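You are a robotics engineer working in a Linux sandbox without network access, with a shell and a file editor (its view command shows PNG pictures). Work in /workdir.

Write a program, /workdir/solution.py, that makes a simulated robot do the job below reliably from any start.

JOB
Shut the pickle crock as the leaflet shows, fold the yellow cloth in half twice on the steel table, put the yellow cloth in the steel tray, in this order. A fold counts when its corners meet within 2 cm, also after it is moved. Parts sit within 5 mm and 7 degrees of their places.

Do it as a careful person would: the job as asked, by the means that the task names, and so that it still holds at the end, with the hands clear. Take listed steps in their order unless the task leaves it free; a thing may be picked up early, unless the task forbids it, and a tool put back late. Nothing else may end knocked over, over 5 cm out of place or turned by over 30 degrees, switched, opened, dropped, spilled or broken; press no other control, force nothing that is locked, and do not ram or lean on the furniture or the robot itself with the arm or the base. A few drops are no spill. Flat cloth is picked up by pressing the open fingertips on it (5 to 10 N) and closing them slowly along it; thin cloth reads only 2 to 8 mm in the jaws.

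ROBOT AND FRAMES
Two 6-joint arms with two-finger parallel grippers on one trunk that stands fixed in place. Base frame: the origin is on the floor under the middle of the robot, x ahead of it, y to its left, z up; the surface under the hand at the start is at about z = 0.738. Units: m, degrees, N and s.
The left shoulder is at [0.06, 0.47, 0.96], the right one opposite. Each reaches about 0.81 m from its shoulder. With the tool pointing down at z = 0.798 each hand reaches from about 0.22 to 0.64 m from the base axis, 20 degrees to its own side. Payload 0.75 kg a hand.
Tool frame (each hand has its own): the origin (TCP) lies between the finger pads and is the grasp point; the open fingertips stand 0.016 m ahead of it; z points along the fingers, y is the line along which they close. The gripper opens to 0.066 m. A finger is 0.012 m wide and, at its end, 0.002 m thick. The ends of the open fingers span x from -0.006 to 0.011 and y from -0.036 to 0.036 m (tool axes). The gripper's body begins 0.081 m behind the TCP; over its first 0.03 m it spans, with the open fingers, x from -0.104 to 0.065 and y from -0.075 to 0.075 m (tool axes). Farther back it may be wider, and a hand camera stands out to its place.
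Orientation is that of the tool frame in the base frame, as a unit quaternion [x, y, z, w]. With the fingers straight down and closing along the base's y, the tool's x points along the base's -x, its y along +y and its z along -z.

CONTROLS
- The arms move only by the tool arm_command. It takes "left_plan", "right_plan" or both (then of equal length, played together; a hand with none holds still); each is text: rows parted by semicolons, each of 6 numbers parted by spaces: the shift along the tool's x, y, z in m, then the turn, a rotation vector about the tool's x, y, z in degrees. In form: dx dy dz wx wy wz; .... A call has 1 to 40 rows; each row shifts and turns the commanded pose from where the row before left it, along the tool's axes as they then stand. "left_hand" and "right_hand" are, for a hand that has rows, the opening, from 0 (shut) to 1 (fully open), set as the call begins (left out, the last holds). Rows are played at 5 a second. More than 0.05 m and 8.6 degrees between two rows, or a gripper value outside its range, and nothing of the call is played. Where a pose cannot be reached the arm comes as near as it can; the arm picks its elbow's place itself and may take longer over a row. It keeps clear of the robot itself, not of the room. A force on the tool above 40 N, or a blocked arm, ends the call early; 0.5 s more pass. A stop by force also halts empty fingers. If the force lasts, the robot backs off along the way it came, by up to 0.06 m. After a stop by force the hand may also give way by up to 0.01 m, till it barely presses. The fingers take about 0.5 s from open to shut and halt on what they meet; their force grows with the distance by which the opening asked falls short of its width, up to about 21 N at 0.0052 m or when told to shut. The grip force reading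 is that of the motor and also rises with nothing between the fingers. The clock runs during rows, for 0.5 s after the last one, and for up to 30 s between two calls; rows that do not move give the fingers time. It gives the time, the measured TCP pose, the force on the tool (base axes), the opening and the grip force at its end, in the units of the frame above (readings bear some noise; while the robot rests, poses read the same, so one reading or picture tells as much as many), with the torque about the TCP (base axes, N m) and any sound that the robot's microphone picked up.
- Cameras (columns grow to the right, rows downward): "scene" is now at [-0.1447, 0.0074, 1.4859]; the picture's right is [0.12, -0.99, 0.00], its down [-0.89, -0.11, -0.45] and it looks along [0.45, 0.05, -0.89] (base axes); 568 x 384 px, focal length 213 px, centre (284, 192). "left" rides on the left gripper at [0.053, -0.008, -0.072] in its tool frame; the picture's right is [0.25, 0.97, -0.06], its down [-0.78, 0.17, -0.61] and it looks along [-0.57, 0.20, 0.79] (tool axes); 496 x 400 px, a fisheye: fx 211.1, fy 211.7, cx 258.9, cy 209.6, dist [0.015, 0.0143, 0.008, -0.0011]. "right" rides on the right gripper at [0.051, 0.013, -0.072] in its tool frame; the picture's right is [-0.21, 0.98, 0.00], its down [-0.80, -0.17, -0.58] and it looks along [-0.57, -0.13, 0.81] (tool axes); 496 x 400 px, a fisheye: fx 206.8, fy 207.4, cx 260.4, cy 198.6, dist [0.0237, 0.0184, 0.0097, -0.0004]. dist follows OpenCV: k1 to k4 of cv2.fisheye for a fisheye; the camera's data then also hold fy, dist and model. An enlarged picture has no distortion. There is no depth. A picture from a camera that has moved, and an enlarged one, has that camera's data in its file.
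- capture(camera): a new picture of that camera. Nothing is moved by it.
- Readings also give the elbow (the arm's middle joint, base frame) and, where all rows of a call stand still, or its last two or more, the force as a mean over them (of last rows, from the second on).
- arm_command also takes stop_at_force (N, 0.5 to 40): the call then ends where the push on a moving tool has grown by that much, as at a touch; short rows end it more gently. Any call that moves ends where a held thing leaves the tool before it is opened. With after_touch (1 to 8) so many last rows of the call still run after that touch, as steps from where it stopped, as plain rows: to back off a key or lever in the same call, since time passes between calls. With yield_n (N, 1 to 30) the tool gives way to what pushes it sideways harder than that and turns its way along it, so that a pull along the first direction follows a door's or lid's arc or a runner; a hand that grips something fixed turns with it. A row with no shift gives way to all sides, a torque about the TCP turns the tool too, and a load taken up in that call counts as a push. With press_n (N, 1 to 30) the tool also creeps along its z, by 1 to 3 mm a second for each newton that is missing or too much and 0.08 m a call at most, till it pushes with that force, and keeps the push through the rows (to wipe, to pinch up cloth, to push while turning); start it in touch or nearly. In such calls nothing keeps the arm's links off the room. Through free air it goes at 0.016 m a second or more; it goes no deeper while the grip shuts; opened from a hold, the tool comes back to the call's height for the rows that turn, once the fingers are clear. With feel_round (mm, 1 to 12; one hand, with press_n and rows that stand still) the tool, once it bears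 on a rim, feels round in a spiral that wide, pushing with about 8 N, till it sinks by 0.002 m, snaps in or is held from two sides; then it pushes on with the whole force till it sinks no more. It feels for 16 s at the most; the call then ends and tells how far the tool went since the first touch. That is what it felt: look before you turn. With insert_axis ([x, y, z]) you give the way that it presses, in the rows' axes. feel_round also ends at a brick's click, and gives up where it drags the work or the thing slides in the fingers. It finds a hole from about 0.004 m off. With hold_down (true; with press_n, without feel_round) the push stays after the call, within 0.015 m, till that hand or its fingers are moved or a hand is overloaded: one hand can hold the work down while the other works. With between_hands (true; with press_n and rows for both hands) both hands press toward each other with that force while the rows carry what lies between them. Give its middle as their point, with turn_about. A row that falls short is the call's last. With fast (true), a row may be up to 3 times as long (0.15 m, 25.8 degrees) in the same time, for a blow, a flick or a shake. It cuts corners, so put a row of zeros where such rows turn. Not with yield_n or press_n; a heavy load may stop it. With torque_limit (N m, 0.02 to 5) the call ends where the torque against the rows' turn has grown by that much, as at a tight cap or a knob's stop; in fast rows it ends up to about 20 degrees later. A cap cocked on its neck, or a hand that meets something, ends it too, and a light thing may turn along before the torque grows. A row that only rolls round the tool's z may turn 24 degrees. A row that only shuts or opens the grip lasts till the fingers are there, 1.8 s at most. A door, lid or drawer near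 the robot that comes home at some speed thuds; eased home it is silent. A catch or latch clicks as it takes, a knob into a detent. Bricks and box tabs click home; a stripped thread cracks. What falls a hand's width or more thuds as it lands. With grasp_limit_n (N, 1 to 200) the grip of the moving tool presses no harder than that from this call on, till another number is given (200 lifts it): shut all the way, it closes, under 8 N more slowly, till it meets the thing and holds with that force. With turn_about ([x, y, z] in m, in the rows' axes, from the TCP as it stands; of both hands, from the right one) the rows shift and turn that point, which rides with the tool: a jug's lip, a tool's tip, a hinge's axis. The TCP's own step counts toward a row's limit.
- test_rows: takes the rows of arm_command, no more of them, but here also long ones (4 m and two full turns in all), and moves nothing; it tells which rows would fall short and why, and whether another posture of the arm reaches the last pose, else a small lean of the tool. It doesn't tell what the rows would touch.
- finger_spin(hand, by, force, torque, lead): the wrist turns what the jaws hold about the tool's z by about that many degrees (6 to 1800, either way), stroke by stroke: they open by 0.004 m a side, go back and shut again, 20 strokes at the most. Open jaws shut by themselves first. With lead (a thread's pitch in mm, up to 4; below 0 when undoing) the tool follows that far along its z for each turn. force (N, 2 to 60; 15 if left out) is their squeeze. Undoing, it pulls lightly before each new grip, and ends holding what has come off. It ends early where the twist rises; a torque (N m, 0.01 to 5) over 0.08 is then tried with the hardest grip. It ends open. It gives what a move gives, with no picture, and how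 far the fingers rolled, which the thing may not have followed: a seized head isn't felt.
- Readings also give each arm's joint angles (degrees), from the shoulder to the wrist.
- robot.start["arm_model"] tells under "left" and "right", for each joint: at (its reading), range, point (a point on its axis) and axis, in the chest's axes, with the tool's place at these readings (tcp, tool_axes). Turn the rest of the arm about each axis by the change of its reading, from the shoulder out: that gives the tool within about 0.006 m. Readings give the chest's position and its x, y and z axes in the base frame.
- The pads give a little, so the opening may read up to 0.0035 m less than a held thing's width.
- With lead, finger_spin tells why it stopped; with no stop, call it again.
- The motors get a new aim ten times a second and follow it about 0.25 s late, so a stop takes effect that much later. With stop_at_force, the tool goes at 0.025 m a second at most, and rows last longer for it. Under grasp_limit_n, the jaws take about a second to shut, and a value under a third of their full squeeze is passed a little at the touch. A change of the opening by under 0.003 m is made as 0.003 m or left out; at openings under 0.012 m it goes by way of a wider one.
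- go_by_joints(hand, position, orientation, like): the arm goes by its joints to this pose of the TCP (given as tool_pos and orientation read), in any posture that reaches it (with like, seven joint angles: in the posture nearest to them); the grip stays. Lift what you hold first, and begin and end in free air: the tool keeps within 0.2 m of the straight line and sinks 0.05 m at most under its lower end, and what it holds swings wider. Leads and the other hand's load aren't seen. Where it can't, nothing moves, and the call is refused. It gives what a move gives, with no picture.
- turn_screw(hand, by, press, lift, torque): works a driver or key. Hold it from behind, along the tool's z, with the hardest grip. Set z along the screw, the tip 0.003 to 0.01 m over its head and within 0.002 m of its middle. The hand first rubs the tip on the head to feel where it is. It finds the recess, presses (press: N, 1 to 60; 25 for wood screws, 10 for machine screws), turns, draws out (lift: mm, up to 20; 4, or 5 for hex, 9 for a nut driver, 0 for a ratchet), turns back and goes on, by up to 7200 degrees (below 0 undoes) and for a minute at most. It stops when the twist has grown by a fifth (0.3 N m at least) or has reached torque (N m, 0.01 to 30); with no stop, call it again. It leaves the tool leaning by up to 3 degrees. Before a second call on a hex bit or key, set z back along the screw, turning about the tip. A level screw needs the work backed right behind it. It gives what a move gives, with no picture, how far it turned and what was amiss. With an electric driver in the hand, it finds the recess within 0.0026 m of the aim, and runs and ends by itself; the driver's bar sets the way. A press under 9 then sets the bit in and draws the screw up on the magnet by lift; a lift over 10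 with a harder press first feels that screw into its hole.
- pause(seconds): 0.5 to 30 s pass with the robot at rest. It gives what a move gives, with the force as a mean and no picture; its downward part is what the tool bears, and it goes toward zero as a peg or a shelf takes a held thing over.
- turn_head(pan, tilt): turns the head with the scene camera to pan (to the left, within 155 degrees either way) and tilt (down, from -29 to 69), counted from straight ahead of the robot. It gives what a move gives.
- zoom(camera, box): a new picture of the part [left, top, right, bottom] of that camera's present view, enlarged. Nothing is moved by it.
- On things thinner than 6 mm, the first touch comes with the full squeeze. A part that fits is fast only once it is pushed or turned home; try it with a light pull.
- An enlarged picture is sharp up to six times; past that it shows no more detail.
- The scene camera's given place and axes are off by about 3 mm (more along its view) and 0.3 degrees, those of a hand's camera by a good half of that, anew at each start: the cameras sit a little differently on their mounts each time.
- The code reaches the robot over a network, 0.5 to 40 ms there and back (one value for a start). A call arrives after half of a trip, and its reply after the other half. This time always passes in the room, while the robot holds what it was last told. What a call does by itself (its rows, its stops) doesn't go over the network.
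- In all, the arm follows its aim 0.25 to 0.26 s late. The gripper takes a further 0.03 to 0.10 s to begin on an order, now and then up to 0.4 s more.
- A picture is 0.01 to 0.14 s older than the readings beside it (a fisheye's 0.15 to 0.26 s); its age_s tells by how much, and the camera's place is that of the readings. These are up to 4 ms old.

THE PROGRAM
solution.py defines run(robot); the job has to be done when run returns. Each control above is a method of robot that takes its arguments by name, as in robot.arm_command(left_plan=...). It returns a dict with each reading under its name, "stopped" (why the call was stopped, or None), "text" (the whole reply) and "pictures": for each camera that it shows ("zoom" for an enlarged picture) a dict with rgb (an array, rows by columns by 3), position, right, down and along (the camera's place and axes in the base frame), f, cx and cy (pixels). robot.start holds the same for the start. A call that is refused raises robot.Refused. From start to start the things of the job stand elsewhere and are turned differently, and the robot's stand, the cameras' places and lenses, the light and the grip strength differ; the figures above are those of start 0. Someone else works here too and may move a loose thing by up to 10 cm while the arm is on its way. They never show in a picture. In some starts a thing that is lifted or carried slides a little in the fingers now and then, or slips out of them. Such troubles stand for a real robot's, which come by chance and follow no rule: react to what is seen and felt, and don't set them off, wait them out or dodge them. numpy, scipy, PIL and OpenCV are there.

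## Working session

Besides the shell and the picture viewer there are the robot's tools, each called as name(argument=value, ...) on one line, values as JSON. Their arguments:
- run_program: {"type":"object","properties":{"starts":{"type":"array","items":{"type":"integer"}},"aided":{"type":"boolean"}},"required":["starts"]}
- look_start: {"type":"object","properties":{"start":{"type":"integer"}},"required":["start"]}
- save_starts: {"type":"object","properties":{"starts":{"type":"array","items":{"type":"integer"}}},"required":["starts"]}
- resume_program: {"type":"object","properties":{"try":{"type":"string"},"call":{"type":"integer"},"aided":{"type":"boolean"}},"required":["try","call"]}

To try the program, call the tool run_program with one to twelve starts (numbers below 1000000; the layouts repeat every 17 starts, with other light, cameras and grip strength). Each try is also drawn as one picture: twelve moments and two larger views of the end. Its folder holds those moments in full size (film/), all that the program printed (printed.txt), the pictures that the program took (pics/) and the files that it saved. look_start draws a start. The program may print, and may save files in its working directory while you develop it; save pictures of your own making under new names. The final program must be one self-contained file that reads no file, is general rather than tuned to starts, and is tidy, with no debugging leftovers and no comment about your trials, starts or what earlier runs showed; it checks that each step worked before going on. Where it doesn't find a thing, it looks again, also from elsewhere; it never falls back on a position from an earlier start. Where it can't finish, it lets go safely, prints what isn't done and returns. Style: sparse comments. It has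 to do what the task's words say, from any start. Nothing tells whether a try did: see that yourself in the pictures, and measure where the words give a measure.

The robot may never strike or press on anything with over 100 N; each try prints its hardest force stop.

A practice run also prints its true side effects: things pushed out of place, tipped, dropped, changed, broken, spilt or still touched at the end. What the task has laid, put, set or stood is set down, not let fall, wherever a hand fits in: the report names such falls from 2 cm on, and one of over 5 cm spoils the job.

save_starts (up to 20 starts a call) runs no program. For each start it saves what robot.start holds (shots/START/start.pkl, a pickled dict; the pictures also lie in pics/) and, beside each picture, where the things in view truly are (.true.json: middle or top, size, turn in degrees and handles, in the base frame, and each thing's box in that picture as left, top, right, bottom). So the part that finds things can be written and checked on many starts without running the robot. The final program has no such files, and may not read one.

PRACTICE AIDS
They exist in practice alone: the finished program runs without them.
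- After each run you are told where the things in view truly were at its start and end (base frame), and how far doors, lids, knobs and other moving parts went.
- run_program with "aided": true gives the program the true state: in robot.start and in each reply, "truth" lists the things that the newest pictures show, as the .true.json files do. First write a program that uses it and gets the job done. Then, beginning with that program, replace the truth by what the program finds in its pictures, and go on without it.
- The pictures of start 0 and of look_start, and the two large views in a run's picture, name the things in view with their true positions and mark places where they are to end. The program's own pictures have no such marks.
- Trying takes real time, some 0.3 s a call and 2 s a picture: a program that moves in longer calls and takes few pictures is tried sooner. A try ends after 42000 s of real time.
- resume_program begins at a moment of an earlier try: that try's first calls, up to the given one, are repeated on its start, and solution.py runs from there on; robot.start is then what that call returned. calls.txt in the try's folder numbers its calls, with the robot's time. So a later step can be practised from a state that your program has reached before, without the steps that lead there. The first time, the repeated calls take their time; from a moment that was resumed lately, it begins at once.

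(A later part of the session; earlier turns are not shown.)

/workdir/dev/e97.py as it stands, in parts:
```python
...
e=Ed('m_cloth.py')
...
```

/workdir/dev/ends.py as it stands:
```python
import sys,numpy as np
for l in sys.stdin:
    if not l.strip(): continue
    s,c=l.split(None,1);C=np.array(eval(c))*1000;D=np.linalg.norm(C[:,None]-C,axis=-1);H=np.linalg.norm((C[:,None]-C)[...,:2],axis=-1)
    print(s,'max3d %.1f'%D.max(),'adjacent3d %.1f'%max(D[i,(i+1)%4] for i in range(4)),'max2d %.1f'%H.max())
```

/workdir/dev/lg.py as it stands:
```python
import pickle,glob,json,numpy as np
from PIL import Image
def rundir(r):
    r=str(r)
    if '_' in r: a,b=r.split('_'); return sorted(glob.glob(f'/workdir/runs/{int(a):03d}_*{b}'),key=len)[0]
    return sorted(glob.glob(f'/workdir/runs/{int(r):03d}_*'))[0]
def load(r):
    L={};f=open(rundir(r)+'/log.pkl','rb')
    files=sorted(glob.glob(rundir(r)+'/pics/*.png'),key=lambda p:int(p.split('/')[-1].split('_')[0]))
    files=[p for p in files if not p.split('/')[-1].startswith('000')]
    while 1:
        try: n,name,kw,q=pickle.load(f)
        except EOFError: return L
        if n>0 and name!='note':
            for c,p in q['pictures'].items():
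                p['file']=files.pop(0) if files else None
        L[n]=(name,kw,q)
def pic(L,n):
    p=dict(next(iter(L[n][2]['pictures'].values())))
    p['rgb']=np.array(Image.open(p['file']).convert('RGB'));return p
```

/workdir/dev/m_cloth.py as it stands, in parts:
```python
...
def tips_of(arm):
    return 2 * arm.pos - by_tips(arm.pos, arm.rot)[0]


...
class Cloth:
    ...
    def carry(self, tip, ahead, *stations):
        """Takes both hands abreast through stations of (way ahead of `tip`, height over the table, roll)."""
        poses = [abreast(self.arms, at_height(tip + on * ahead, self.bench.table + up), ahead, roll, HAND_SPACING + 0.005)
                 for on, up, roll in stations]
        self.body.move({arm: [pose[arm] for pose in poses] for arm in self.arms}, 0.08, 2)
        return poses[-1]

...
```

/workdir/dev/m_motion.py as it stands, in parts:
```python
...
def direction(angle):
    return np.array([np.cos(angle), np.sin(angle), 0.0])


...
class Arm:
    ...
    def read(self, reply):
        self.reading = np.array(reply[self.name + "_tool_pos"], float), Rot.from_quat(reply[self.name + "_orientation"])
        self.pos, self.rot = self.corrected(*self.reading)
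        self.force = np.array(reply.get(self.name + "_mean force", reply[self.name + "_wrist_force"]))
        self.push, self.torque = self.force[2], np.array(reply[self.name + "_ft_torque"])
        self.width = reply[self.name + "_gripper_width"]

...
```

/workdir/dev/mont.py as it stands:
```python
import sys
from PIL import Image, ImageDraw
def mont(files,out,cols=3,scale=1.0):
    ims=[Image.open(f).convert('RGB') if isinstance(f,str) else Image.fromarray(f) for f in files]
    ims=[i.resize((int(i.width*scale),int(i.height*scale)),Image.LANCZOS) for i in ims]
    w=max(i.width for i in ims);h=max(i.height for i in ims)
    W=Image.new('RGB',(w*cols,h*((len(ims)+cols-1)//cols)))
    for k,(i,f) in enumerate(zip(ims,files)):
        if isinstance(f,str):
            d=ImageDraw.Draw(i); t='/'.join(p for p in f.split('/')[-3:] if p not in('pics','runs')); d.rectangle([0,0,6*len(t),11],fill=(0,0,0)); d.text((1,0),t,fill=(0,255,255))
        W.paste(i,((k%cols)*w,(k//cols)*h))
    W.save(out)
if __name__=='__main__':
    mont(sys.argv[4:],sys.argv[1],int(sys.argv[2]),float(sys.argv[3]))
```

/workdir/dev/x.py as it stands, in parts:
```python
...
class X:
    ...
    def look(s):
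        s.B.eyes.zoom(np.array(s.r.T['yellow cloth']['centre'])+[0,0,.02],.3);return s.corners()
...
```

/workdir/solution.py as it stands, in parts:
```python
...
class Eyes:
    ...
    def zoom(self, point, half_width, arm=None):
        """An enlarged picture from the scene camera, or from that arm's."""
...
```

run_program(starts=[187,188,189,190,191,192,193,194,195,196,197,198])

```text
start 187: the program ran to its end; ended at 576 s after 359 calls; force stops 0; side effects: none; picture: runs/122_start187/film.png
truly, at the start (base frame, m): wooden disc middle [0.398, 0.345, 0.767], turned -89.0 degrees; stone ring middle [0.528, 0.217, 0.755], turned -78.0 degrees; stone ring middle [0.599, 0.233, 0.752], turned -84.0 degrees; crock lid middle [0.32, 0.242, 0.767], turned -89.0 degrees; yellow cloth middle [0.428, -0.04, 0.739], its own corners [[0.29, 0.163, 0.739], [0.27, -0.233, 0.743], [0.568, -0.244, 0.739], [0.584, 0.153, 0.739]], 100% lying open; steel table top [0.585, -0.041, 0.738], turned -89.0 degrees; cloth tray top [0.464, -0.397, 0.742], turned -103.0 degrees; pickle crock middle [0.525, 0.335, 0.796], turned -89.0 degrees; crock work board middle [0.423, 0.291, 0.742], turned -89.0 degrees; steel tray middle [0.464, -0.397, 0.749], turned -103.0 degrees
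truly, at the end (base frame, m): wooden disc middle [0.526, 0.336, 0.821], turned -85.0 degrees; stone ring middle [0.524, 0.336, 0.815], turned -143.0 degrees; stone ring middle [0.527, 0.335, 0.832], turned -138.0 degrees; crock lid middle [0.526, 0.336, 0.859], turned -63.0 degrees; yellow cloth middle [0.451, -0.404, 0.749], its own corners [[0.558, -0.362, 0.744], [0.566, -0.36, 0.752], [0.559, -0.363, 0.76], [0.558, -0.364, 0.743]], 25% lying open; steel table top [0.585, -0.041, 0.738], turned -89.0 degrees; cloth tray top [0.464, -0.397, 0.742], turned -103.0 degrees; steel tray middle [0.464, -0.397, 0.749], turned -103.0 degrees; pickle crock middle [0.525, 0.335, 0.796], turned -89.0 degrees; crock work board middle [0.423, 0.291, 0.742], turned -89.0 degrees
Trying again: the stone ring has moved

start 188: the program ran to its end; ended at 529 s after 351 calls; force stops 0; side effects: none; picture: runs/122_start188/film.png
truly, at the start (base frame, m): wooden disc middle [0.422, 0.33, 0.776], turned -90.0 degrees; stone ring middle [0.445, 0.195, 0.764], turned -114.0 degrees; stone ring middle [0.554, 0.188, 0.764], turned -104.0 degrees; crock lid middle [0.342, 0.228, 0.776], turned -90.0 degrees; yellow cloth middle [0.468, -0.052, 0.749], its own corners [[0.306, 0.135, 0.748], [0.509, -0.113, 0.749], [0.602, -0.261, 0.748], [0.603, 0.138, 0.749]], 84% lying open; steel table top [0.6, -0.061, 0.747], turned -90.0 degrees; cloth tray top [0.442, -0.417, 0.751], turned -91.0 degrees; crock work board middle [0.446, 0.274, 0.751], turned -90.0 degrees; steel tray middle [0.442, -0.417, 0.758], turned -91.0 degrees; pickle crock middle [0.549, 0.316, 0.805], turned -90.0 degrees
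truly, at the end (base frame, m): wooden disc middle [0.549, 0.316, 0.83], turned -86.0 degrees; stone ring middle [0.549, 0.315, 0.824], turned -95.0 degrees; stone ring middle [0.55, 0.315, 0.841], turned 178.0 degrees; crock lid middle [0.548, 0.316, 0.868], turned -66.0 degrees; yellow cloth middle [0.453, -0.425, 0.757], its own corners [[0.549, -0.36, 0.754], [0.548, -0.359, 0.755], [0.54, -0.352, 0.765], [0.549, -0.361, 0.752]], 25% lying open; steel table top [0.6, -0.061, 0.747], turned -90.0 degrees; cloth tray top [0.442, -0.417, 0.751], turned -91.0 degrees; steel tray middle [0.442, -0.417, 0.758], turned -91.0 degrees; pickle crock middle [0.549, 0.316, 0.805], turned -90.0 degrees; crock work board middle [0.446, 0.274, 0.751], turned -90.0 degrees

start 189: the program ran to its end; ended at 649 s after 418 calls; force stops 0; side effects: none; picture: runs/122_start189/film.png
truly, at the start (base frame, m): wooden disc middle [0.351, 0.365, 0.764], turned -114.0 degrees; stone ring middle [0.422, 0.167, 0.752], turned -15.0 degrees; stone ring middle [0.685, 0.167, 0.744], turned 126.0 degrees; crock lid middle [0.323, 0.223, 0.764], turned -92.0 degrees; yellow cloth middle [0.417, -0.063, 0.739], its own corners [[0.287, 0.134, 0.737], [0.271, -0.264, 0.74], [0.393, -0.135, 0.738], [0.582, 0.124, 0.737]], 87% lying open; steel table top [0.57, -0.075, 0.736], turned -92.0 degrees; cloth tray top [0.421, -0.4, 0.74], turned -85.0 degrees; crock work board middle [0.429, 0.266, 0.74], turned -92.0 degrees; pickle crock middle [0.533, 0.303, 0.793], turned -92.0 degrees
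truly, at the end (base frame, m): wooden disc middle [0.534, 0.303, 0.818], turned -114.0 degrees; stone ring middle [0.533, 0.303, 0.829], turned 122.0 degrees; crock lid middle [0.533, 0.303, 0.856], turned -68.0 degrees; yellow cloth middle [0.434, -0.4, 0.747], its own corners [[0.524, -0.32, 0.742], [0.502, -0.309, 0.742], [0.489, -0.319, 0.752], [0.527, -0.329, 0.741]], 26% lying open; steel table top [0.57, -0.075, 0.736], turned -92.0 degrees; cloth tray top [0.421, -0.4, 0.74], turned -85.0 degrees; steel tray middle [0.421, -0.4, 0.747], turned -85.0 degrees; pickle crock middle [0.533, 0.303, 0.793], turned -92.0 degrees; crock work board middle [0.429, 0.266, 0.74], turned -92.0 degrees
Trying again: the fingers have missed the cloth

start 190: the program ran to its end; ended at 551 s after 355 calls; force stops 0; side effects: none; picture: runs/122_start190/film.png
truly, at the start (base frame, m): wooden disc middle [0.399, 0.475, 0.763], turned 176.0 degrees; stone ring middle [0.506, 0.306, 0.751], turned -91.0 degrees; stone ring middle [0.57, 0.29, 0.751], turned -165.0 degrees; crock lid middle [0.355, 0.323, 0.763], turned -85.0 degrees; yellow cloth middle [0.515, 0.042, 0.735], its own corners [[0.351, 0.224, 0.735], [0.387, -0.171, 0.739], [0.683, -0.141, 0.735], [0.644, 0.254, 0.736]], 100% lying open; steel table top [0.637, 0.058, 0.735], turned -85.0 degrees; cloth tray top [0.548, -0.275, 0.739], turned -81.0 degrees; crock work board middle [0.454, 0.379, 0.739], turned -85.0 degrees; steel tray middle [0.548, -0.275, 0.746], turned -81.0 degrees; pickle crock middle [0.553, 0.429, 0.792], turned -85.0 degrees
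truly, at the end (base frame, m): wooden disc middle [0.553, 0.429, 0.817], turned 167.0 degrees; stone ring middle [0.553, 0.429, 0.811], turned -114.0 degrees; stone ring middle [0.555, 0.429, 0.828], turned 130.0 degrees; crock lid middle [0.553, 0.43, 0.855], turned -56.0 degrees; yellow cloth middle [0.543, -0.276, 0.744], its own corners [[0.622, -0.189, 0.741], [0.62, -0.186, 0.747], [0.613, -0.187, 0.751], [0.622, -0.188, 0.739]], 24% lying open; steel table top [0.637, 0.058, 0.735], turned -85.0 degrees; cloth tray top [0.548, -0.275, 0.739], turned -81.0 degrees; pickle crock middle [0.553, 0.429, 0.792], turned -85.0 degrees; crock work board middle [0.454, 0.379, 0.739], turned -85.0 degrees
Trying again: stopped in row 9 (left hand): the held thing left the tool; the commanded pose is now the measured one

start 191: the program ran to its end; ended at 559 s after 351 calls; force stops 0; side effects: none; picture: runs/122_start191/film.png
truly, at the start (base frame, m): wooden disc middle [0.449, 0.383, 0.765], turned -85.0 degrees; stone ring middle [0.465, 0.249, 0.753], turned 122.0 degrees; stone ring middle [0.652, 0.248, 0.751], turned 105.0 degrees; crock lid middle [0.379, 0.274, 0.765], turned -85.0 degrees; yellow cloth middle [0.555, -0.011, 0.737], its own corners [[0.394, 0.175, 0.737], [0.422, -0.221, 0.741], [0.719, -0.196, 0.737], [0.687, 0.2, 0.737]], 100% lying open; steel table top [0.664, 0.012, 0.736], turned -85.0 degrees; cloth tray top [0.581, -0.352, 0.74], turned -100.0 degrees; crock work board middle [0.478, 0.33, 0.74], turned -85.0 degrees; pickle crock middle [0.576, 0.382, 0.794], turned -85.0 degrees
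truly, at the end (base frame, m): wooden disc middle [0.577, 0.381, 0.819], turned -82.0 degrees; stone ring middle [0.577, 0.381, 0.813], turned 126.0 degrees; stone ring middle [0.578, 0.382, 0.83], turned 84.0 degrees; crock lid middle [0.577, 0.382, 0.857], turned -60.0 degrees; yellow cloth middle [0.565, -0.356, 0.746], its own corners [[0.671, -0.308, 0.742], [0.674, -0.31, 0.749], [0.663, -0.312, 0.748], [0.672, -0.313, 0.741]], 24% lying open; steel table top [0.664, 0.012, 0.736], turned -85.0 degrees; cloth tray top [0.581, -0.352, 0.74], turned -100.0 degrees; pickle crock middle [0.577, 0.382, 0.794], turned -85.0 degrees; crock work board middle [0.478, 0.33, 0.74], turned -85.0 degrees; steel tray middle [0.581, -0.352, 0.747], turned -100.0 degrees

start 192: the program ran to its end; ended at 469 s after 309 calls; force stops 0; side effects: none; picture: runs/122_start192/film.png
truly, at the start (base frame, m): wooden disc middle [0.353, 0.369, 0.775], turned -75.0 degrees; stone ring middle [0.469, 0.216, 0.763], turned -86.0 degrees; stone ring middle [0.568, 0.213, 0.763], turned -21.0 degrees; crock lid middle [0.326, 0.231, 0.775], turned -86.0 degrees; yellow cloth middle [0.465, -0.062, 0.747], its own corners [[0.312, 0.13, 0.747], [0.324, -0.267, 0.751], [0.622, -0.254, 0.747], [0.606, 0.143, 0.748]], 100% lying open; steel table top [0.605, -0.038, 0.746], turned -86.0 degrees; cloth tray top [0.458, -0.4, 0.75], turned -92.0 degrees; crock work board middle [0.426, 0.285, 0.75], turned -86.0 degrees; pickle crock middle [0.526, 0.334, 0.804], turned -86.0 degrees; steel tray middle [0.458, -0.4, 0.757], turned -92.0 degrees; pickle crock leaflet middle [0.733, -0.114, 0.879], turned -83.0 degrees
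truly, at the end (base frame, m): wooden disc middle [0.528, 0.334, 0.829], turned -72.0 degrees; stone ring middle [0.529, 0.335, 0.823], turned -130.0 degrees; stone ring middle [0.529, 0.333, 0.84], turned -115.0 degrees; crock lid middle [0.526, 0.334, 0.867], turned -60.0 degrees; yellow cloth middle [0.47, -0.408, 0.756], its own corners [[0.562, -0.335, 0.753], [0.561, -0.333, 0.759], [0.551, -0.332, 0.758], [0.564, -0.337, 0.751]], 24% lying open; steel table top [0.605, -0.038, 0.746], turned -86.0 degrees; cloth tray top [0.458, -0.4, 0.75], turned -92.0 degrees; steel tray middle [0.458, -0.4, 0.757], turned -92.0 degrees; pickle crock middle [0.526, 0.334, 0.804], turned -86.0 degrees; crock work board middle [0.426, 0.285, 0.75], turned -86.0 degrees

start 193: the program ran to its end; ended at 600 s after 373 calls; force stops 0; side effects: none; picture: runs/122_start193/film.png
truly, at the start (base frame, m): wooden disc middle [0.354, 0.387, 0.771], turned -78.0 degrees; stone ring middle [0.524, 0.215, 0.76], turned -93.0 degrees; stone ring middle [0.597, 0.224, 0.76], turned -164.0 degrees; crock lid middle [0.369, 0.231, 0.772], turned -84.0 degrees; yellow cloth middle [0.543, -0.055, 0.744], its own corners [[0.38, 0.129, 0.744], [0.412, -0.267, 0.748], [0.709, -0.239, 0.744], [0.676, 0.15, 0.744]], 100% lying open; steel table top [0.655, -0.031, 0.743], turned -84.0 degrees; cloth tray top [0.577, -0.367, 0.747], turned -89.0 degrees; crock work board middle [0.468, 0.287, 0.747], turned -84.0 degrees; pickle crock middle [0.566, 0.339, 0.801], turned -84.0 degrees; steel tray middle [0.577, -0.367, 0.754], turned -89.0 degrees
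truly, at the end (base frame, m): wooden disc middle [0.566, 0.341, 0.826], turned -76.0 degrees; stone ring middle [0.566, 0.34, 0.82], turned -143.0 degrees; stone ring middle [0.565, 0.342, 0.837], turned 107.0 degrees; crock lid middle [0.567, 0.34, 0.864], turned -61.0 degrees; yellow cloth middle [0.589, -0.376, 0.752], its own corners [[0.68, -0.304, 0.75], [0.679, -0.302, 0.757], [0.676, -0.303, 0.758], [0.677, -0.304, 0.748]], 24% lying open; steel table top [0.655, -0.031, 0.743], turned -84.0 degrees; cloth tray top [0.577, -0.367, 0.747], turned -89.0 degrees; pickle crock middle [0.566, 0.339, 0.801], turned -85.0 degrees; steel tray middle [0.577, -0.367, 0.754], turned -89.0 degrees; crock work board middle [0.468, 0.287, 0.747], turned -84.0 degrees
Trying again: the stone ring has moved

start 194: the program ran to its end; ended at 551 s after 343 calls; force stops 0; side effects: none; picture: runs/122_start194/film.png
truly, at the start (base frame, m): wooden disc middle [0.34, 0.374, 0.763], turned -16.0 degrees; stone ring middle [0.484, 0.213, 0.751], turned -84.0 degrees; stone ring middle [0.572, 0.192, 0.751], turned -179.0 degrees; crock lid middle [0.357, 0.229, 0.763], turned -85.0 degrees; yellow cloth middle [0.496, -0.047, 0.736], its own corners [[0.332, 0.136, 0.736], [0.366, -0.259, 0.739], [0.663, -0.231, 0.736], [0.626, 0.165, 0.736]], 100% lying open; steel table top [0.641, -0.035, 0.735], turned -85.0 degrees; cloth tray top [0.502, -0.391, 0.739], turned -77.0 degrees; crock work board middle [0.456, 0.285, 0.739], turned -85.0 degrees; pickle crock middle [0.555, 0.336, 0.792], turned -85.0 degrees
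truly, at the end (base frame, m): wooden disc middle [0.556, 0.335, 0.817], turned -7.0 degrees; stone ring middle [0.556, 0.335, 0.811], turned -23.0 degrees; stone ring middle [0.557, 0.336, 0.828], turned -150.0 degrees; crock lid middle [0.556, 0.336, 0.855], turned -61.0 degrees; yellow cloth middle [0.511, -0.389, 0.744], its own corners [[0.584, -0.299, 0.741], [0.585, -0.295, 0.748], [0.576, -0.294, 0.746], [0.583, -0.3, 0.74]], 23% lying open; steel table top [0.641, -0.035, 0.735], turned -85.0 degrees; cloth tray top [0.502, -0.391, 0.739], turned -77.0 degrees; steel tray middle [0.502, -0.391, 0.746], turned -77.0 degrees; pickle crock middle [0.555, 0.336, 0.792], turned -85.0 degrees; crock work board middle [0.456, 0.285, 0.739], turned -85.0 degrees

start 195: the program ran to its end; ended at 586 s after 376 calls; force stops 0; side effects: none; picture: runs/122_start195/film.png
truly, at the start (base frame, m): wooden disc middle [0.459, 0.389, 0.765], turned -90.0 degrees; stone ring middle [0.471, 0.258, 0.752], turned 86.0 degrees; stone ring middle [0.642, 0.259, 0.752], turned 176.0 degrees; crock lid middle [0.379, 0.287, 0.764], turned -90.0 degrees; yellow cloth middle [0.495, -0.01, 0.737], its own corners [[0.352, 0.189, 0.737], [0.342, -0.207, 0.74], [0.64, -0.211, 0.737], [0.647, 0.186, 0.737]], 100% lying open; steel table top [0.638, -0.001, 0.736], turned -90.0 degrees; cloth tray top [0.502, -0.33, 0.74], turned -88.0 degrees; crock work board middle [0.483, 0.334, 0.74], turned -90.0 degrees; pickle crock middle [0.586, 0.376, 0.793], turned -90.0 degrees
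truly, at the end (base frame, m): wooden disc middle [0.587, 0.377, 0.818], turned -89.0 degrees; stone ring middle [0.587, 0.378, 0.812], turned 103.0 degrees; stone ring middle [0.587, 0.377, 0.829], turned 116.0 degrees; crock lid middle [0.587, 0.376, 0.856], turned -70.0 degrees; yellow cloth middle [0.511, -0.339, 0.747], its own corners [[0.59, -0.253, 0.742], [0.588, -0.257, 0.75], [0.588, -0.259, 0.752], [0.591, -0.254, 0.741]], 23% lying open; steel table top [0.638, -0.001, 0.736], turned -90.0 degrees; cloth tray top [0.502, -0.33, 0.74], turned -88.0 degrees; crock work board middle [0.483, 0.334, 0.74], turned -90.0 degrees; pickle crock middle [0.586, 0.376, 0.793], turned -90.0 degrees; steel tray middle [0.502, -0.33, 0.747], turned -88.0 degrees

start 196: the program ran to its end; ended at 725 s after 452 calls; force stops 0; side effects: none; picture: runs/122_start196/film.png
truly, at the start (base frame, m): wooden disc middle [0.426, 0.297, 0.767], turned -110.0 degrees; stone ring middle [0.441, 0.129, 0.755], turned -9.0 degrees; stone ring middle [0.627, 0.125, 0.751], turned 57.0 degrees; crock lid middle [0.338, 0.17, 0.767], turned -95.0 degrees; yellow cloth middle [0.425, -0.126, 0.739], its own corners [[0.296, 0.083, 0.739], [0.258, -0.312, 0.743], [0.555, -0.337, 0.739], [0.59, 0.059, 0.74]], 100% lying open; steel table top [0.569, -0.141, 0.738], turned -95.0 degrees; cloth tray top [0.423, -0.456, 0.742], turned -94.0 degrees; crock work board middle [0.446, 0.207, 0.742], turned -95.0 degrees; pickle crock middle [0.552, 0.239, 0.796], turned -95.0 degrees; steel tray middle [0.423, -0.456, 0.749], turned -94.0 degrees
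truly, at the end (base frame, m): wooden disc middle [0.556, 0.235, 0.821], turned -92.0 degrees; stone ring middle [0.556, 0.235, 0.815], turned 25.0 degrees; stone ring middle [0.557, 0.235, 0.832], turned 17.0 degrees; crock lid middle [0.555, 0.235, 0.859], turned -65.0 degrees; yellow cloth middle [0.412, -0.454, 0.75], its own corners [[0.509, -0.395, 0.743], [0.531, -0.399, 0.755], [0.48, -0.39, 0.76], [0.488, -0.391, 0.743]], 27% lying open; steel table top [0.569, -0.141, 0.738], turned -95.0 degrees; cloth tray top [0.423, -0.456, 0.742], turned -94.0 degrees; steel tray middle [0.423, -0.456, 0.749], turned -94.0 degrees
Trying again: the hand cannot get at the stone ring
Trying again: stopped in row 1 (left hand): the held thing left the tool; the commanded pose is now the measured one
Trying again: stopped in row 6 (left hand): the held thing left the tool; the commanded pose is now the measured one

start 197: the program ran to its end; ended at 552 s after 374 calls; force stops 0; side effects: none; picture: runs/122_start197/film.png
truly, at the start (base frame, m): wooden disc middle [0.352, 0.491, 0.768], turned -148.0 degrees; stone ring middle [0.457, 0.341, 0.756], turned -83.0 degrees; stone ring middle [0.591, 0.335, 0.755], turned -127.0 degrees; crock lid middle [0.313, 0.35, 0.768], turned -83.0 degrees; yellow cloth middle [0.447, 0.067, 0.74], its own corners [[0.281, 0.248, 0.74], [0.319, -0.146, 0.744], [0.615, -0.114, 0.74], [0.574, 0.281, 0.741]], 100% lying open; steel table top [0.603, 0.094, 0.74], turned -83.0 degrees; cloth tray top [0.457, -0.294, 0.743], turned -89.0 degrees; pickle crock middle [0.508, 0.462, 0.797], turned -83.0 degrees; crock work board middle [0.411, 0.408, 0.743], turned -83.0 degrees; steel tray middle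 [0.457, -0.294, 0.75], turned -89.0 degrees
truly, at the end (base frame, m): wooden disc middle [0.507, 0.463, 0.822], turned -153.0 degrees; stone ring middle [0.508, 0.463, 0.816], turned -111.0 degrees; stone ring middle [0.508, 0.463, 0.833], turned -115.0 degrees; crock lid middle [0.507, 0.463, 0.86], turned -59.0 degrees; yellow cloth middle [0.461, -0.28, 0.75], its own corners [[0.554, -0.211, 0.746], [0.556, -0.209, 0.755], [0.549, -0.204, 0.757], [0.556, -0.212, 0.744]], 25% lying open; steel table top [0.603, 0.094, 0.74], turned -83.0 degrees; cloth tray top [0.457, -0.294, 0.743], turned -89.0 degrees; pickle crock middle [0.507, 0.462, 0.797], turned -84.0 degrees; crock work board middle [0.411, 0.408, 0.743], turned -83.0 degrees; steel tray middle [0.457, -0.294, 0.75], turned -89.0 degrees

start 198: the program ran to its end; ended at 609 s after 404 calls; force stops 0; side effects: none; picture: runs/122_start198/film.png
truly, at the start (base frame, m): wooden disc middle [0.419, 0.402, 0.776], turned -52.0 degrees; stone ring middle [0.464, 0.202, 0.764], turned -52.0 degrees; stone ring middle [0.698, 0.21, 0.756], turned 47.0 degrees; crock lid middle [0.37, 0.258, 0.776], turned -94.0 degrees; yellow cloth middle [0.448, -0.043, 0.749], its own corners [[0.315, 0.164, 0.749], [0.285, -0.232, 0.752], [0.582, -0.251, 0.749], [0.609, 0.146, 0.749]], 100% lying open; steel table top [0.607, -0.048, 0.748], turned -94.0 degrees; cloth tray top [0.466, -0.378, 0.752], turned -105.0 degrees; crock work board middle [0.477, 0.297, 0.752], turned -94.0 degrees; pickle crock middle [0.583, 0.332, 0.805], turned -94.0 degrees; steel tray middle [0.466, -0.378, 0.759], turned -105.0 degrees
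truly, at the end (base frame, m): wooden disc middle [0.584, 0.331, 0.83], turned -56.0 degrees; stone ring middle [0.585, 0.331, 0.824], turned -30.0 degrees; stone ring middle [0.585, 0.331, 0.841], turned 46.0 degrees; crock lid middle [0.584, 0.331, 0.868], turned -73.0 degrees; yellow cloth middle [0.465, -0.395, 0.759], its own corners [[0.573, -0.35, 0.754], [0.572, -0.35, 0.762], [0.568, -0.346, 0.765], [0.573, -0.353, 0.753]], 24% lying open; steel table top [0.607, -0.048, 0.748], turned -94.0 degrees; cloth tray top [0.466, -0.378, 0.752], turned -105.0 degrees; steel tray middle [0.466, -0.378, 0.759], turned -105.0 degrees; crock work board middle [0.477, 0.297, 0.752], turned -94.0 degrees; pickle crock middle [0.583, 0.332, 0.805], turned -94.0 degrees
```

```bash
cd /workdir/dev && cp ../solution.py old/clean_122.py; cat > ends_122.txt <<'E'
187 [[0.558, -0.362, 0.744], [0.566, -0.36, 0.752], [0.559, -0.363, 0.76], [0.558, -0.364, 0.743]] -13
188 [[0.549, -0.36, 0.754], [0.548, -0.359, 0.755], [0.54, -0.352, 0.765], [0.549, -0.361, 0.752]] -1
189 [[0.524, -0.32, 0.742], [0.502, -0.309, 0.742], [0.489, -0.319, 0.752], [0.527, -0.329, 0.741]] 5
190 [[0.622, -0.189, 0.741], [0.62, -0.186, 0.747], [0.613, -0.187, 0.751], [0.622, -0.188, 0.739]] 9
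191 [[0.671, -0.308, 0.742], [0.674, -0.31, 0.749], [0.663, -0.312, 0.748], [0.672, -0.313, 0.741]] -10
192 [[0.562, -0.335, 0.753], [0.561, -0.333, 0.759], [0.551, -0.332, 0.758], [0.564, -0.337, 0.751]] -2
193 [[0.68, -0.304, 0.75], [0.679, -0.302, 0.757], [0.676, -0.303, 0.758], [0.677, -0.304, 0.748]] 1
194 [[0.584, -0.299, 0.741], [0.585, -0.295, 0.748], [0.576, -0.294, 0.746], [0.583, -0.3, 0.74]] 13
195 [[0.59, -0.253, 0.742], [0.588, -0.257, 0.75], [0.588, -0.259, 0.752], [0.591, -0.254, 0.741]] 2
196 [[0.509, -0.395, 0.743], [0.531, -0.399, 0.755], [0.48, -0.39, 0.76], [0.488, -0.391, 0.743]] -4
197 [[0.554, -0.211, 0.746], [0.556, -0.209, 0.755], [0.549, -0.204, 0.757], [0.556, -0.212, 0.744]] 1
198 [[0.573, -0.35, 0.754], [0.572, -0.35, 0.762], [0.568, -0.346, 0.765], [0.573, -0.353, 0.753]] -15
E
sed -i "s/C=np.array(eval(c))/C=np.array(eval(c[:c.rindex(']')+1]))/" ends.py; python ends.py < ends_122.txt; python - <<'E'
from mont import mont
import glob,json
for s in(189,196):
    F=[f for f in sorted(glob.glob(f'/workdir/runs/122_start{s}/pics/*zoom.png'))]
    print(s,*[f[-12:-9]+('s' if json.load(open(f[:-3]+'json'))['position'][2]>1.3 else '') for f in F[-42:]])
E
cat pm.py
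```

```text
187 max3d 17.1 adjacent3d 17.1 max2d 8.9
188 max3d 18.2 adjacent3d 18.2 max2d 12.7
189 max3d 40.8 adjacent3d 40.8 max2d 39.3
190 max3d 15.0 adjacent3d 15.0 max2d 9.2
191 max3d 11.4 adjacent3d 11.4 max2d 11.2
192 max3d 15.6 adjacent3d 15.6 max2d 13.9
193 max3d 10.1 adjacent3d 10.1 max2d 4.1
194 max3d 11.0 adjacent3d 11.0 max2d 9.4
195 max3d 12.4 adjacent3d 12.4 max2d 6.3
196 max3d 52.0 adjacent3d 52.0 max2d 51.8
197 max3d 16.8 adjacent3d 16.8 max2d 10.6
198 max3d 14.8 adjacent3d 14.8 max2d 8.6
189 171 183s 185s 186s 208s 209s 230s 240s 241s 255s 256s 288s 289s 306s 307s 310 311 335s 337s 340 341 343 353s 354s 374s 375s 391s 392s 394s 395s 396s 397s 409s 410s 411s 412s 415 457s 463s 464s 465s 466s
196 185 194 195 210s 212 214 223 224 235s 240s 242s 243s 275s 276s 288s 289s 292 293 364s 366s 368 370 380s 381s 399s 400s 415s 416s 418s 419s 420s 421s 448s 449s 450s 451s 454 493s 500s 501s 502s 503s
import sys,glob
from mont import mont
# pm.py cols scale RUN_startS n n n  (picture file numbers)
F=[glob.glob(f'/workdir/runs/{sys.argv[3]}/pics/{int(n):03d}_*.png')[0] for n in sys.argv[4:]]
mont(F,'/workdir/v/a.png',int(sys.argv[1]),float(sys.argv[2]))
```

```bash
cd /workdir/dev && python - <<'E'
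from mont import mont
F=[f'/workdir/runs/122_start189/pics/{n}_zoom.png' for n in(256,289,307,335,337,354,375,392)]+[f'/workdir/runs/122_start196/pics/{n}_zoom.png' for n in(243,276,289,364,366,381,400,416)]
mont(F,'/workdir/v/a.png',4,.62)
E
```

```text
(no output)
```

View /workdir/v/a.png

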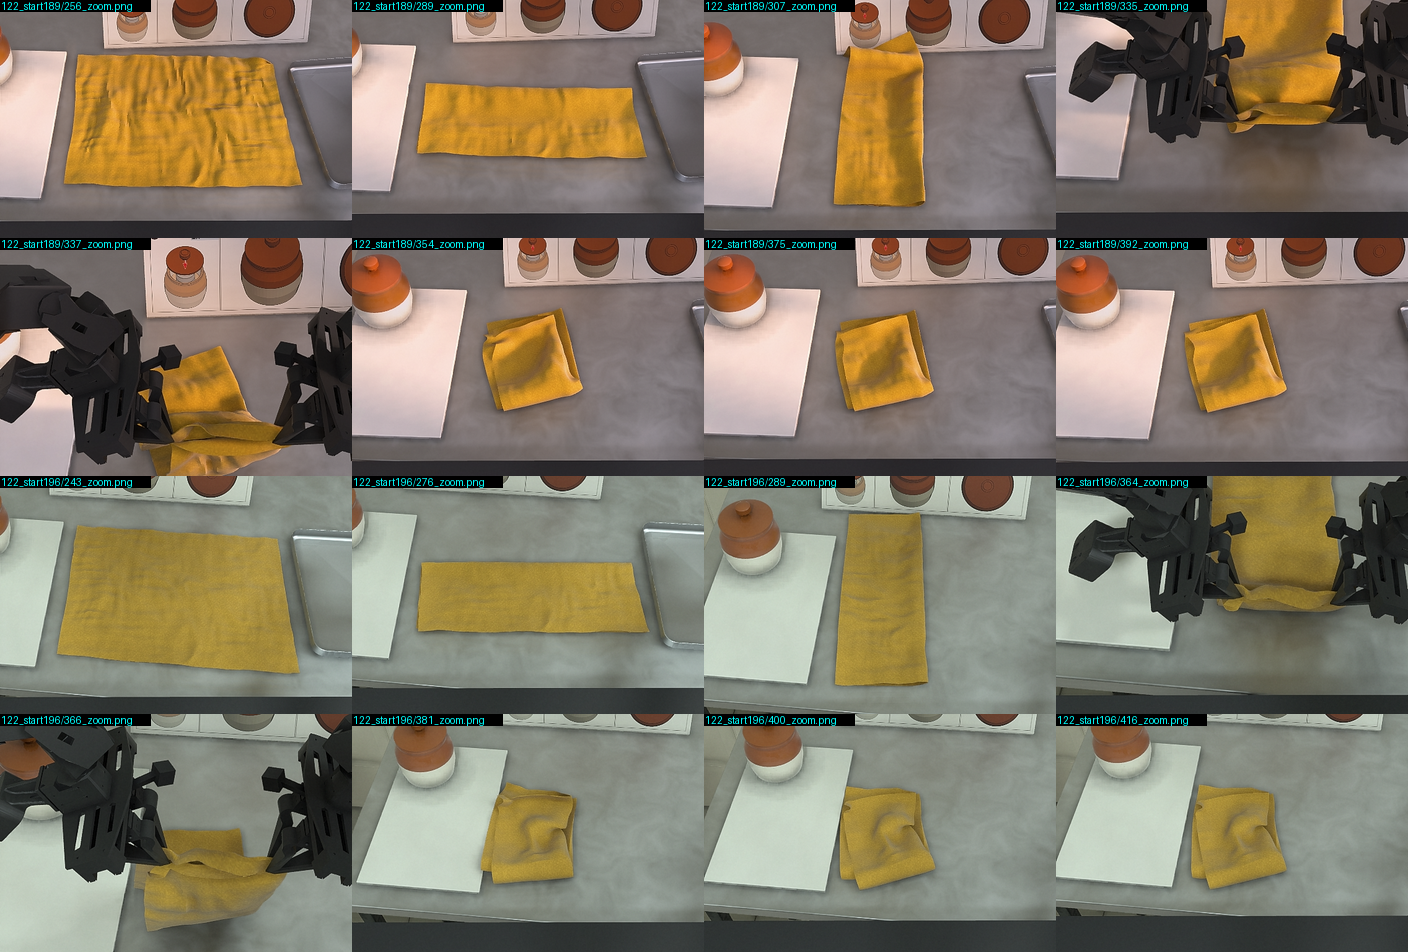

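```bash
cd /workdir/dev; cat > a117.py <<'E'
# far-end height after the turn, sideways step of the draw, heading at the lay-down, result; by layout
import sys,glob,re,numpy as np,collections
vec=lambda s:[np.array(v.split(),float) for v in re.findall(r'\[(.*?)\]',s)];D=collections.defaultdict(list)
for r in sys.argv[1:]:
  for d in sorted(glob.glob(f'/workdir/runs/{r}_start*')):
    t=open(d+'/dbg.txt').read();s=re.findall(r'state(.*) 1\n',t);o=re.findall(r'over (-?\d+) T',t);l=re.findall('line(.*)',t);e=re.findall(r'TRAY.*max \d+ (\d+)',t)
    if s and o and e: D[int(d.split('start')[-1])%17].append(f"z{vec(s[-1])[0][2]:.0f} y{vec(l[-1])[0][1] if l else 0:.0f} h{o[-1]} ={e[0]}"+'J'*t.count(' jam '))
for k in sorted(D): print(k,' | '.join(D[k]))
E
python a117.py 106 112 117 118 119 120; python a117.py 095; python pm.py 3 .6 122_start189 340 341 343
```

```text
0 z2 y0 h1 =18 | z2 y-21 h3 =19 | z2 y-10 h3 =14JJ | z2 y-1 h0 =19 | z2 y10 h3 =19
1 z3 y-14 h2 =35 | z2 y-5 h6 =14 | z3 y-3 h3 =17
2 z62 y6 h8 =28 | z5 y11 h2 =21 | z63 y-14 h11 =48
3 z2 y0 h4 =12 | z1 y-18 h0 =24 | z2 y-24 h2 =11 | z1 y-26 h2 =12JJJ
4 z2 y0 h8 =36J | z2 y0 h2 =11 | z3 y-13 h2 =34 | z2 y1 h3 =24 | z1 y-7 h1 =13 | z2 y-3 h3 =14
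5 z6 y0 h2 =15JJJJ | z3 y-17 h5 =22JJJJJJJ | z4 y-14 h3 =27JJJJJ | z5 y-13 h1 =21
6 z1 y0 h10 =22 | z5 y-1 h4 =11 | z10 y-7 h4 =20
7 z5 y-19 h1 =11JJ | z2 y-17 h3 =23 | z2 y-8 h2 =19
8 z4 y-5 h3 =12 | z3 y-11 h6 =31
9 z3 y0 h2 =11JJ | z2 y29 h-1 =23 | z3 y8 h9 =44 | z2 y-1 h4 =17
10 z2 y-1 h-3 =27 | z2 y6 h1 =15 | z3 y-9 h0 =16 | z2 y4 h3 =25
11 z2 y-17 h5 =18 | z1 y4 h2 =8J | z1 y-1 h2 =22 | z1 y-17 h1 =18
12 z1 y0 h2 =21 | z2 y1 h1 =15JJ | z1 y-24 h5 =15 | z2 y0 h3 =28 | z1 y-8 h0 =14
13 z2 y0 h1 =13 | z2 y4 h1 =15 | z3 y-4 h1 =31JJJ | z2 y5 h2 =27 | z2 y2 h2 =18
14 z3 y0 h1 =19 | z3 y6 h-2 =13 | z3 y1 h5 =28 | z3 y24 h1 =15 | z3 y-1 h3 =16
15 z3 y0 h0 =11 | z3 y-10 h3 =24 | z3 y-9 h1 =18 | z3 y-19 h3 =23 | z2 y4 h1 =16
16 z1 y0 h4 =19 | z1 y-10 h3 =11 | z1 y-1 h4 =21 | z1 y5 h1 =15J
1 z2 y0 h1 =13 | z3 y0 h0 =20 | z2 y0 h3 =19 | z3 y0 h1 =16
2 z4 y0 h2 =15 | z5 y0 h2 =25 | z6 y0 h6 =15 | z3 y0 h0 =14
```

View /workdir/v/a.png

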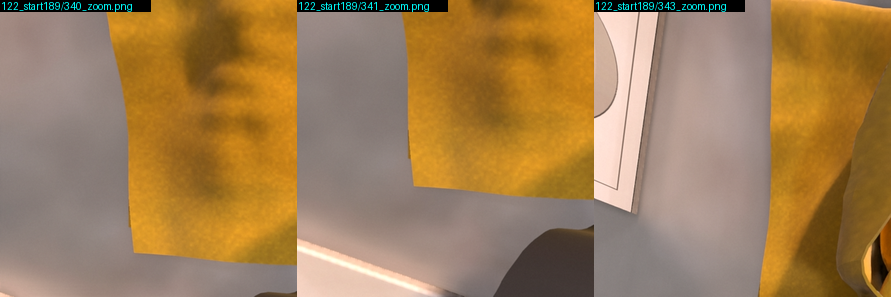

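```bash
cd /workdir/dev; cat > a118.py <<'E'
import glob,re,sys
from lg import *;from mont import mont;from a116 import C
F=[]
for d in sorted(glob.glob('/workdir/runs/*_start*')):
    r=d.split('/')[-1];s=int(r.split('start')[-1].split('_')[0]) if r.split('start')[-1].isdigit() else 0
    if s%17==2 and int(r[:3]) in(95,117,118,119,120):
        t=open(d+'/dbg.txt').read();n=re.findall(r'(\d+) state.* 1\n',t);c=re.findall(r'(\d+) corners',t)
        if len(c)<2: continue
        L=load(r);n=int(n[-1]);lf=[x for k in L for x in L[k][2].get('truth') or [] if 'leaflet' in x['name']]
        print(r,re.findall(r'%d look(.*)'%(n-1),t),C(L,n)[:2].round().ravel(),C(L,int(c[-1]))[0].round(),{k:lf[0][k] for k in lf[0] if k not in('name','box')} if lf and not F else '')
        F.append([next(iter(L[k][2]['pictures'].values()))['file'] for k in(n-1,int(c[-1])-1)])
F=F[1:2]+F[-4:];mont([f[0] for f in F]+[f[1] for f in F],'/workdir/v/a.png',5,.5)
E
python a118.py
```

```text
095_start19 [' [451 -17] [370 149] -0.0 [5 2 2 5]'] [601.  56. 740. 259.  52. 747.] [512.  52. 738.] {'centre': [0.705, -0.128, 0.869], 'size': [0.42, 0.193, 0.265], 'yaw': -88.0, 'tilt': 0, 'foot_top_z': [0.736, 1.001]}
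095_start2 [' [460  -7] [383 150] -1.3 [ 9  8 28  6]'] [601.  66. 741. 264.  69. 742.] [509.  45. 738.] 
095_start36 [' [438  -1] [344 148] 2.6 [ 6 15  1  3]'] [599.  98. 742. 273.  63. 741.] [519.  84. 738.] 
095_start70 [' [442 -15] [342 147] 2.1 [ 7  2  0 13]'] [602.  65. 739. 263.  43. 746.] [497.  56. 738.] 
117_start121 [' [467  -5] [411 149] -1.9 [ 3  2  2 10]'] [630.  57. 798. 264.  65. 745.] [499. 104. 738.] 
119_start138 [' [440 -14] [346 150] -1.4 [ 2  1  4 16]'] [601.  62. 741. 261.  54. 741.] [514.  61. 738.] 
120_start172 [' [474 -12] [414 148] -3.1 [4 1 1 8]'] [630.  51. 799. 267.  68. 742.] [496. 100. 738.] 
```

View /workdir/v/a.png

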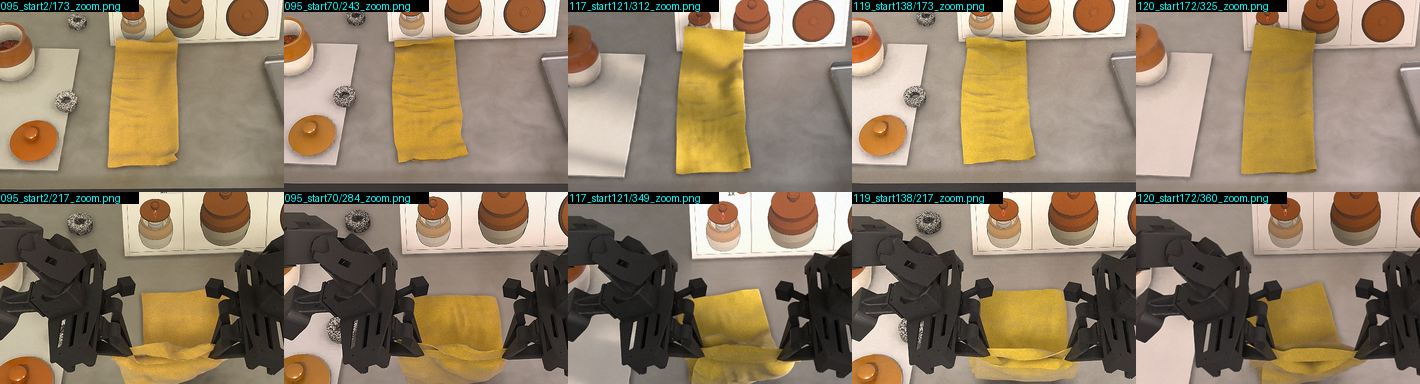

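```bash
cd /workdir/dev && grep -n "def drag" -A22 m_motion.py; cat > a119.py <<'E'
import re,sys
from lg import *;from a116 import C
for r in sys.argv[1:]:
    t=open(rundir(r)+'/dbg.txt').read();n=[int(v) for v in re.findall(r'(\d+) state.* 1\n',t)];c=int(re.findall(r'(\d+) corners',t)[-1]);L=load(r);print(r)
    for k in [*range(n[1]-12,n[1]-4),*range(c-6,c)]:
        q=L[k][2]
        if L[k][0]=='arm_command': print(' ',k,*(C(L,k)[[0,3,1]]-[0,0,736]).round().astype(int),*[(np.array(q[a+'_tool_pos'][:2])*1000).astype(int) for a in('left','right')])
E
python a119.py 120_start172 119_start138
```

```text
227:    def drag(self, paths):
228-        """Moves on with the present lead over the true pose, and so with the present push."""
229-        self.play({arm: [(pos + arm.aim[0] - arm.reading[0], arm.aim[1] * arm.reading[1].inv() * rot)
230-                         for pos, rot in (arm.uncorrected(*pose) for pose in poses)] for arm, poses in paths.items()}, 0.05, 2)
231-
232-    def shift(self, offsets, speed=0.05, rest=0):
233-        self.play({arm: [(arm.aim[0] + offset, arm.aim[1])] for arm, offset in offsets.items()}, speed, rest)
234-
235-    def grip(self, arms, opening, rows=3):
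236-        self.play({arm: [arm.aim] for arm in arms}, rest=rows - 1, opening=opening, still=True)
237-
238-    def stroke(self, aims, openings, shifts, rest=0):
239-        """Works the jaws step by step, while the hands shift along from aims that press them down."""
240-        for opening, shift in zip(openings, shifts):
241-            self.play({arm: [(pos + shift, rot)] for arm, (pos, rot) in aims.items()}, rest=rest, opening=opening, still=True)
242-
243-    def ease_up(self, arms):
244-        self.send({arm: [(arm.reading[0] + up * UP, arm.aim[1]) for up in (0, 0.006, 0.012, 0.015, 0.015)] for arm in arms},
245-                  still=True)
246-
247-    def settle(self, goals, within=0.0015, tries=5):
248-        """Comes down onto the goals by the same short run-up until the joints' friction is made up for."""
249-        for _ in range(tries):
120_start172
  273 [334 119   2] [344 123   1] [ 319 -275    6] [375  13] [ 422 -186]
  274 [334 119   2] [344 123   1] [ 319 -275    6] [375  13] [ 422 -186]
  275 [334 119   2] [344 123   1] [ 319 -275    6] [375  13] [ 421 -186]
  276 [334 119   2] [344 123   1] [ 319 -275    6] [375  13] [ 422 -186]
  277 [334 119   2] [344 123   1] [ 319 -275    6] [375  13] [ 421 -186]
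  278 [621  52  45] [622  46  42] [249  69   6] [526  22] [324 -38]
  279 [629  46  62] [631  41  59] [270  70   6] [546  19] [343 -38]
  280 [629  46  62] [631  41  59] [270  70   6] [546  19] [343 -38]
  312 [626  60  53] [627  54  51] [304  56  28] [308  47] [303 -70]
  313 [625  60  52] [627  54  50] [309  61  56] [313  51] [309 -67]
  316 [496 100   2] [498  95   1] [257  48 190] [258  37] [257 -78]
119_start138
  134 [342 133   2] [345 135   1] [ 319 -263    4] [370  29] [ 412 -176]
  135 [342 133   2] [345 134   1] [ 319 -263    4] [368  32] [ 410 -175]
  136 [341 129   2] [344 131   1] [ 318 -263    4] [369  29] [ 410 -176]
  137 [340 129   2] [343 130   1] [ 318 -263    4] [370  29] [ 411 -176]
  138 [340 129   2] [343 130   1] [ 318 -263    4] [370  29] [ 411 -176]
  139 [602  63   4] [603  59   1] [241  55   4] [523  23] [320 -35]
  140 [601  62   5] [600  58   1] [261  55   4] [542  22] [340 -35]
  141 [601  62   5] [600  58   1] [261  55   4] [542  22] [340 -35]
  180 [601  62   5] [600  58   1] [297  47  24] [309  37] [309 -78]
  181 [601  62   5] [600  58   1] [303  45  51] [315  36] [313 -80]
  184 [514  61   2] [516  58   1] [252  57 182] [260  45] [250 -67]
```

```bash
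cd /workdir/dev && cat st.py; cat t40.py; sed -n 312,316p ../runs/120_start172/calls.txt
```

```text
# st.py RUN start:call ...  -> states.py (bench state + commanded poses) for resumed runs
import sys,base64,os
from lg import *
G={'dbg':lambda *a:0,'I':lambda *a:0}
exec(''.join(open(f'm_{m}.py').read() for m in 'motion vision scene'.split()),G)
from scipy.spatial.transform import Rotation as Rot
class Replay:
    def __init__(s,L,d):
        s.L=L;s.n=0;s.start=L[0][2]
        for c,p in s.start['pictures'].items(): p['rgb']=np.array(Image.open(rundir(r)+f'/pics/000_{c}.png' if os.path.exists(rundir(r)+f'/pics/000_{c}.png') else f'/workdir/shots/{d}/pics/000_{c}.png').convert('RGB'))
    def __getattr__(s,name):
        def call(**kw):
            s.n+=1;assert s.L[s.n][0]==name,(s.n,name);q=s.L[s.n][2]
            for p in q['pictures'].values(): p['rgb']=np.array(Image.open(p['file']).convert('RGB'))
            return q
        return call
S={}
for a in sys.argv[2:]:
    st,ns=a.split(':');r=f'{sys.argv[1]}_start{st}';L=load(r);cf=f'/tmp/st_{r}.pkl'
    if not os.path.exists(cf):
        B=G['Bench'](Replay(L,st));B.survey()
        pickle.dump(({k:v for k,v in vars(B).items() if k not in('body','eyes','head_poses')},[a.calibration for a in B.body.arms]),open(cf,'wb'))
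    ns=list(map(int,ns.split(',')));rd=lambda q,h:(np.array(q[h+'_tool_pos']),Rot.from_quat(q[h+'_orientation']))
    aim={h:rd(L[0][2],h) for h in('left','right')}
    for n in range(1,max(ns)+1):
        name,kw,q=L[n]
        for h in aim:
            if h+'_plan' in kw and name=='arm_command':
                for row in kw[h+'_plan'].split(';'):
                    v=np.array(row.split(),float);p,R=aim[h];aim[h]=p+R.apply(v[:3]),R*Rot.from_rotvec(v[3:],degrees=True)
                if q['stopped'] or f'{h} hand out of reach' in q['text']: aim[h]=rd(q,h)
        if n in ns:
            assert name=='arm_command',(a,n,name,[k for k in range(n-6,n+6) if L[k][0]=='arm_command'])
            S[q['clock']]=(int(st),pickle.load(open(cf,'rb')),[(p,R.as_quat()) for p,R in aim.values()],L[0][2]['arm_model'],L[0][2]['truth'])
open('states.py','w').write('_STATES=%r\n'%base64.b64encode(pickle.dumps(S)))
def main(x):
    dbg('CROCK',x.r.last['clock'] if 'clock' in x.r.last else 0)
    c=x.c
    persist(c.fold,12);spy_miss('FOLD2')
    t=x.r.T['cloth tray']['top'];c.put_in_tray();T=x.r.T
    spy_miss('TRAY',I(np.subtract(T['yellow cloth']['centre'],T['cloth tray']['top']))[:2],I(length(np.subtract(t,T['cloth tray']['top']))))
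312 489.8 s arm_command
313 491.3 s arm_command
314 491.4 s zoom
315 491.4 s zoom
316 494.6 s arm_command
```

```bash
cd /workdir/dev && python st.py 120 172:266,277,313 2>&1 | tail -1; python st.py 120 172:277,313; cat > t50.py <<'E'
def main(x):
    c=x.c;c.folds=1;l,r=x.b.arms;far=np.array([.52,.026,x.z]);t=tips_of(l);dbg(I(t))
    for k in np.linspace(0,1,5)[1:]:
        c.carry(t+k*(far-[.26,0,0]-t),direction(0),(0,.055+k*.065,0));spy('draw')
    for k in np.linspace(0,1,5)[1:]:
        c.carry(far,direction(0),(-.26+.005*k,.12+.07*k,0));spy('draw')
E
./mk t50.py
```

```text
AssertionError: ('172:266,277,313', 266, 'zoom', [260, 261, 262, 263, 267, 268, 269, 270, 271])
```

resume_program(try="120_start172", call=313, aided=true)

```text
start 172: the program ran to its end; ended at 503 s after 19 calls; force stops 0; side effects: drying cloth is still touched; picture: runs/123_start172/film.png
truly, at the start (base frame, m): wooden disc middle [0.351, 0.365, 0.764], turned -114.0 degrees; stone ring middle [0.422, 0.167, 0.752], turned -15.0 degrees; stone ring middle [0.685, 0.167, 0.744], turned 126.0 degrees; crock lid middle [0.323, 0.223, 0.764], turned -92.0 degrees; yellow cloth middle [0.417, -0.063, 0.739], its own corners [[0.287, 0.134, 0.737], [0.271, -0.264, 0.74], [0.393, -0.135, 0.738], [0.582, 0.124, 0.737]], 87% lying open; steel table top [0.57, -0.075, 0.736], turned -92.0 degrees; cloth tray top [0.421, -0.4, 0.74], turned -85.0 degrees; crock work board middle [0.429, 0.266, 0.74], turned -92.0 degrees; pickle crock middle [0.533, 0.303, 0.793], turned -92.0 degrees
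truly, at the end (base frame, m): yellow cloth middle [0.355, -0.003, 0.804], its own corners [[0.493, 0.105, 0.738], [0.258, 0.047, 0.927], [0.259, 0.034, 0.914], [0.495, 0.1, 0.737]], 35% lying open; steel table top [0.57, -0.075, 0.736], turned -92.0 degrees; cloth tray top [0.421, -0.4, 0.74], turned -85.0 degrees; crock work board middle [0.429, 0.266, 0.74], turned -92.0 degrees; steel tray middle [0.421, -0.4, 0.747], turned -85.0 degrees; pickle crock middle [0.533, 0.303, 0.793], turned -92.0 degrees; pickle crock leaflet middle [0.705, -0.128, 0.869], turned -88.0 degrees
```

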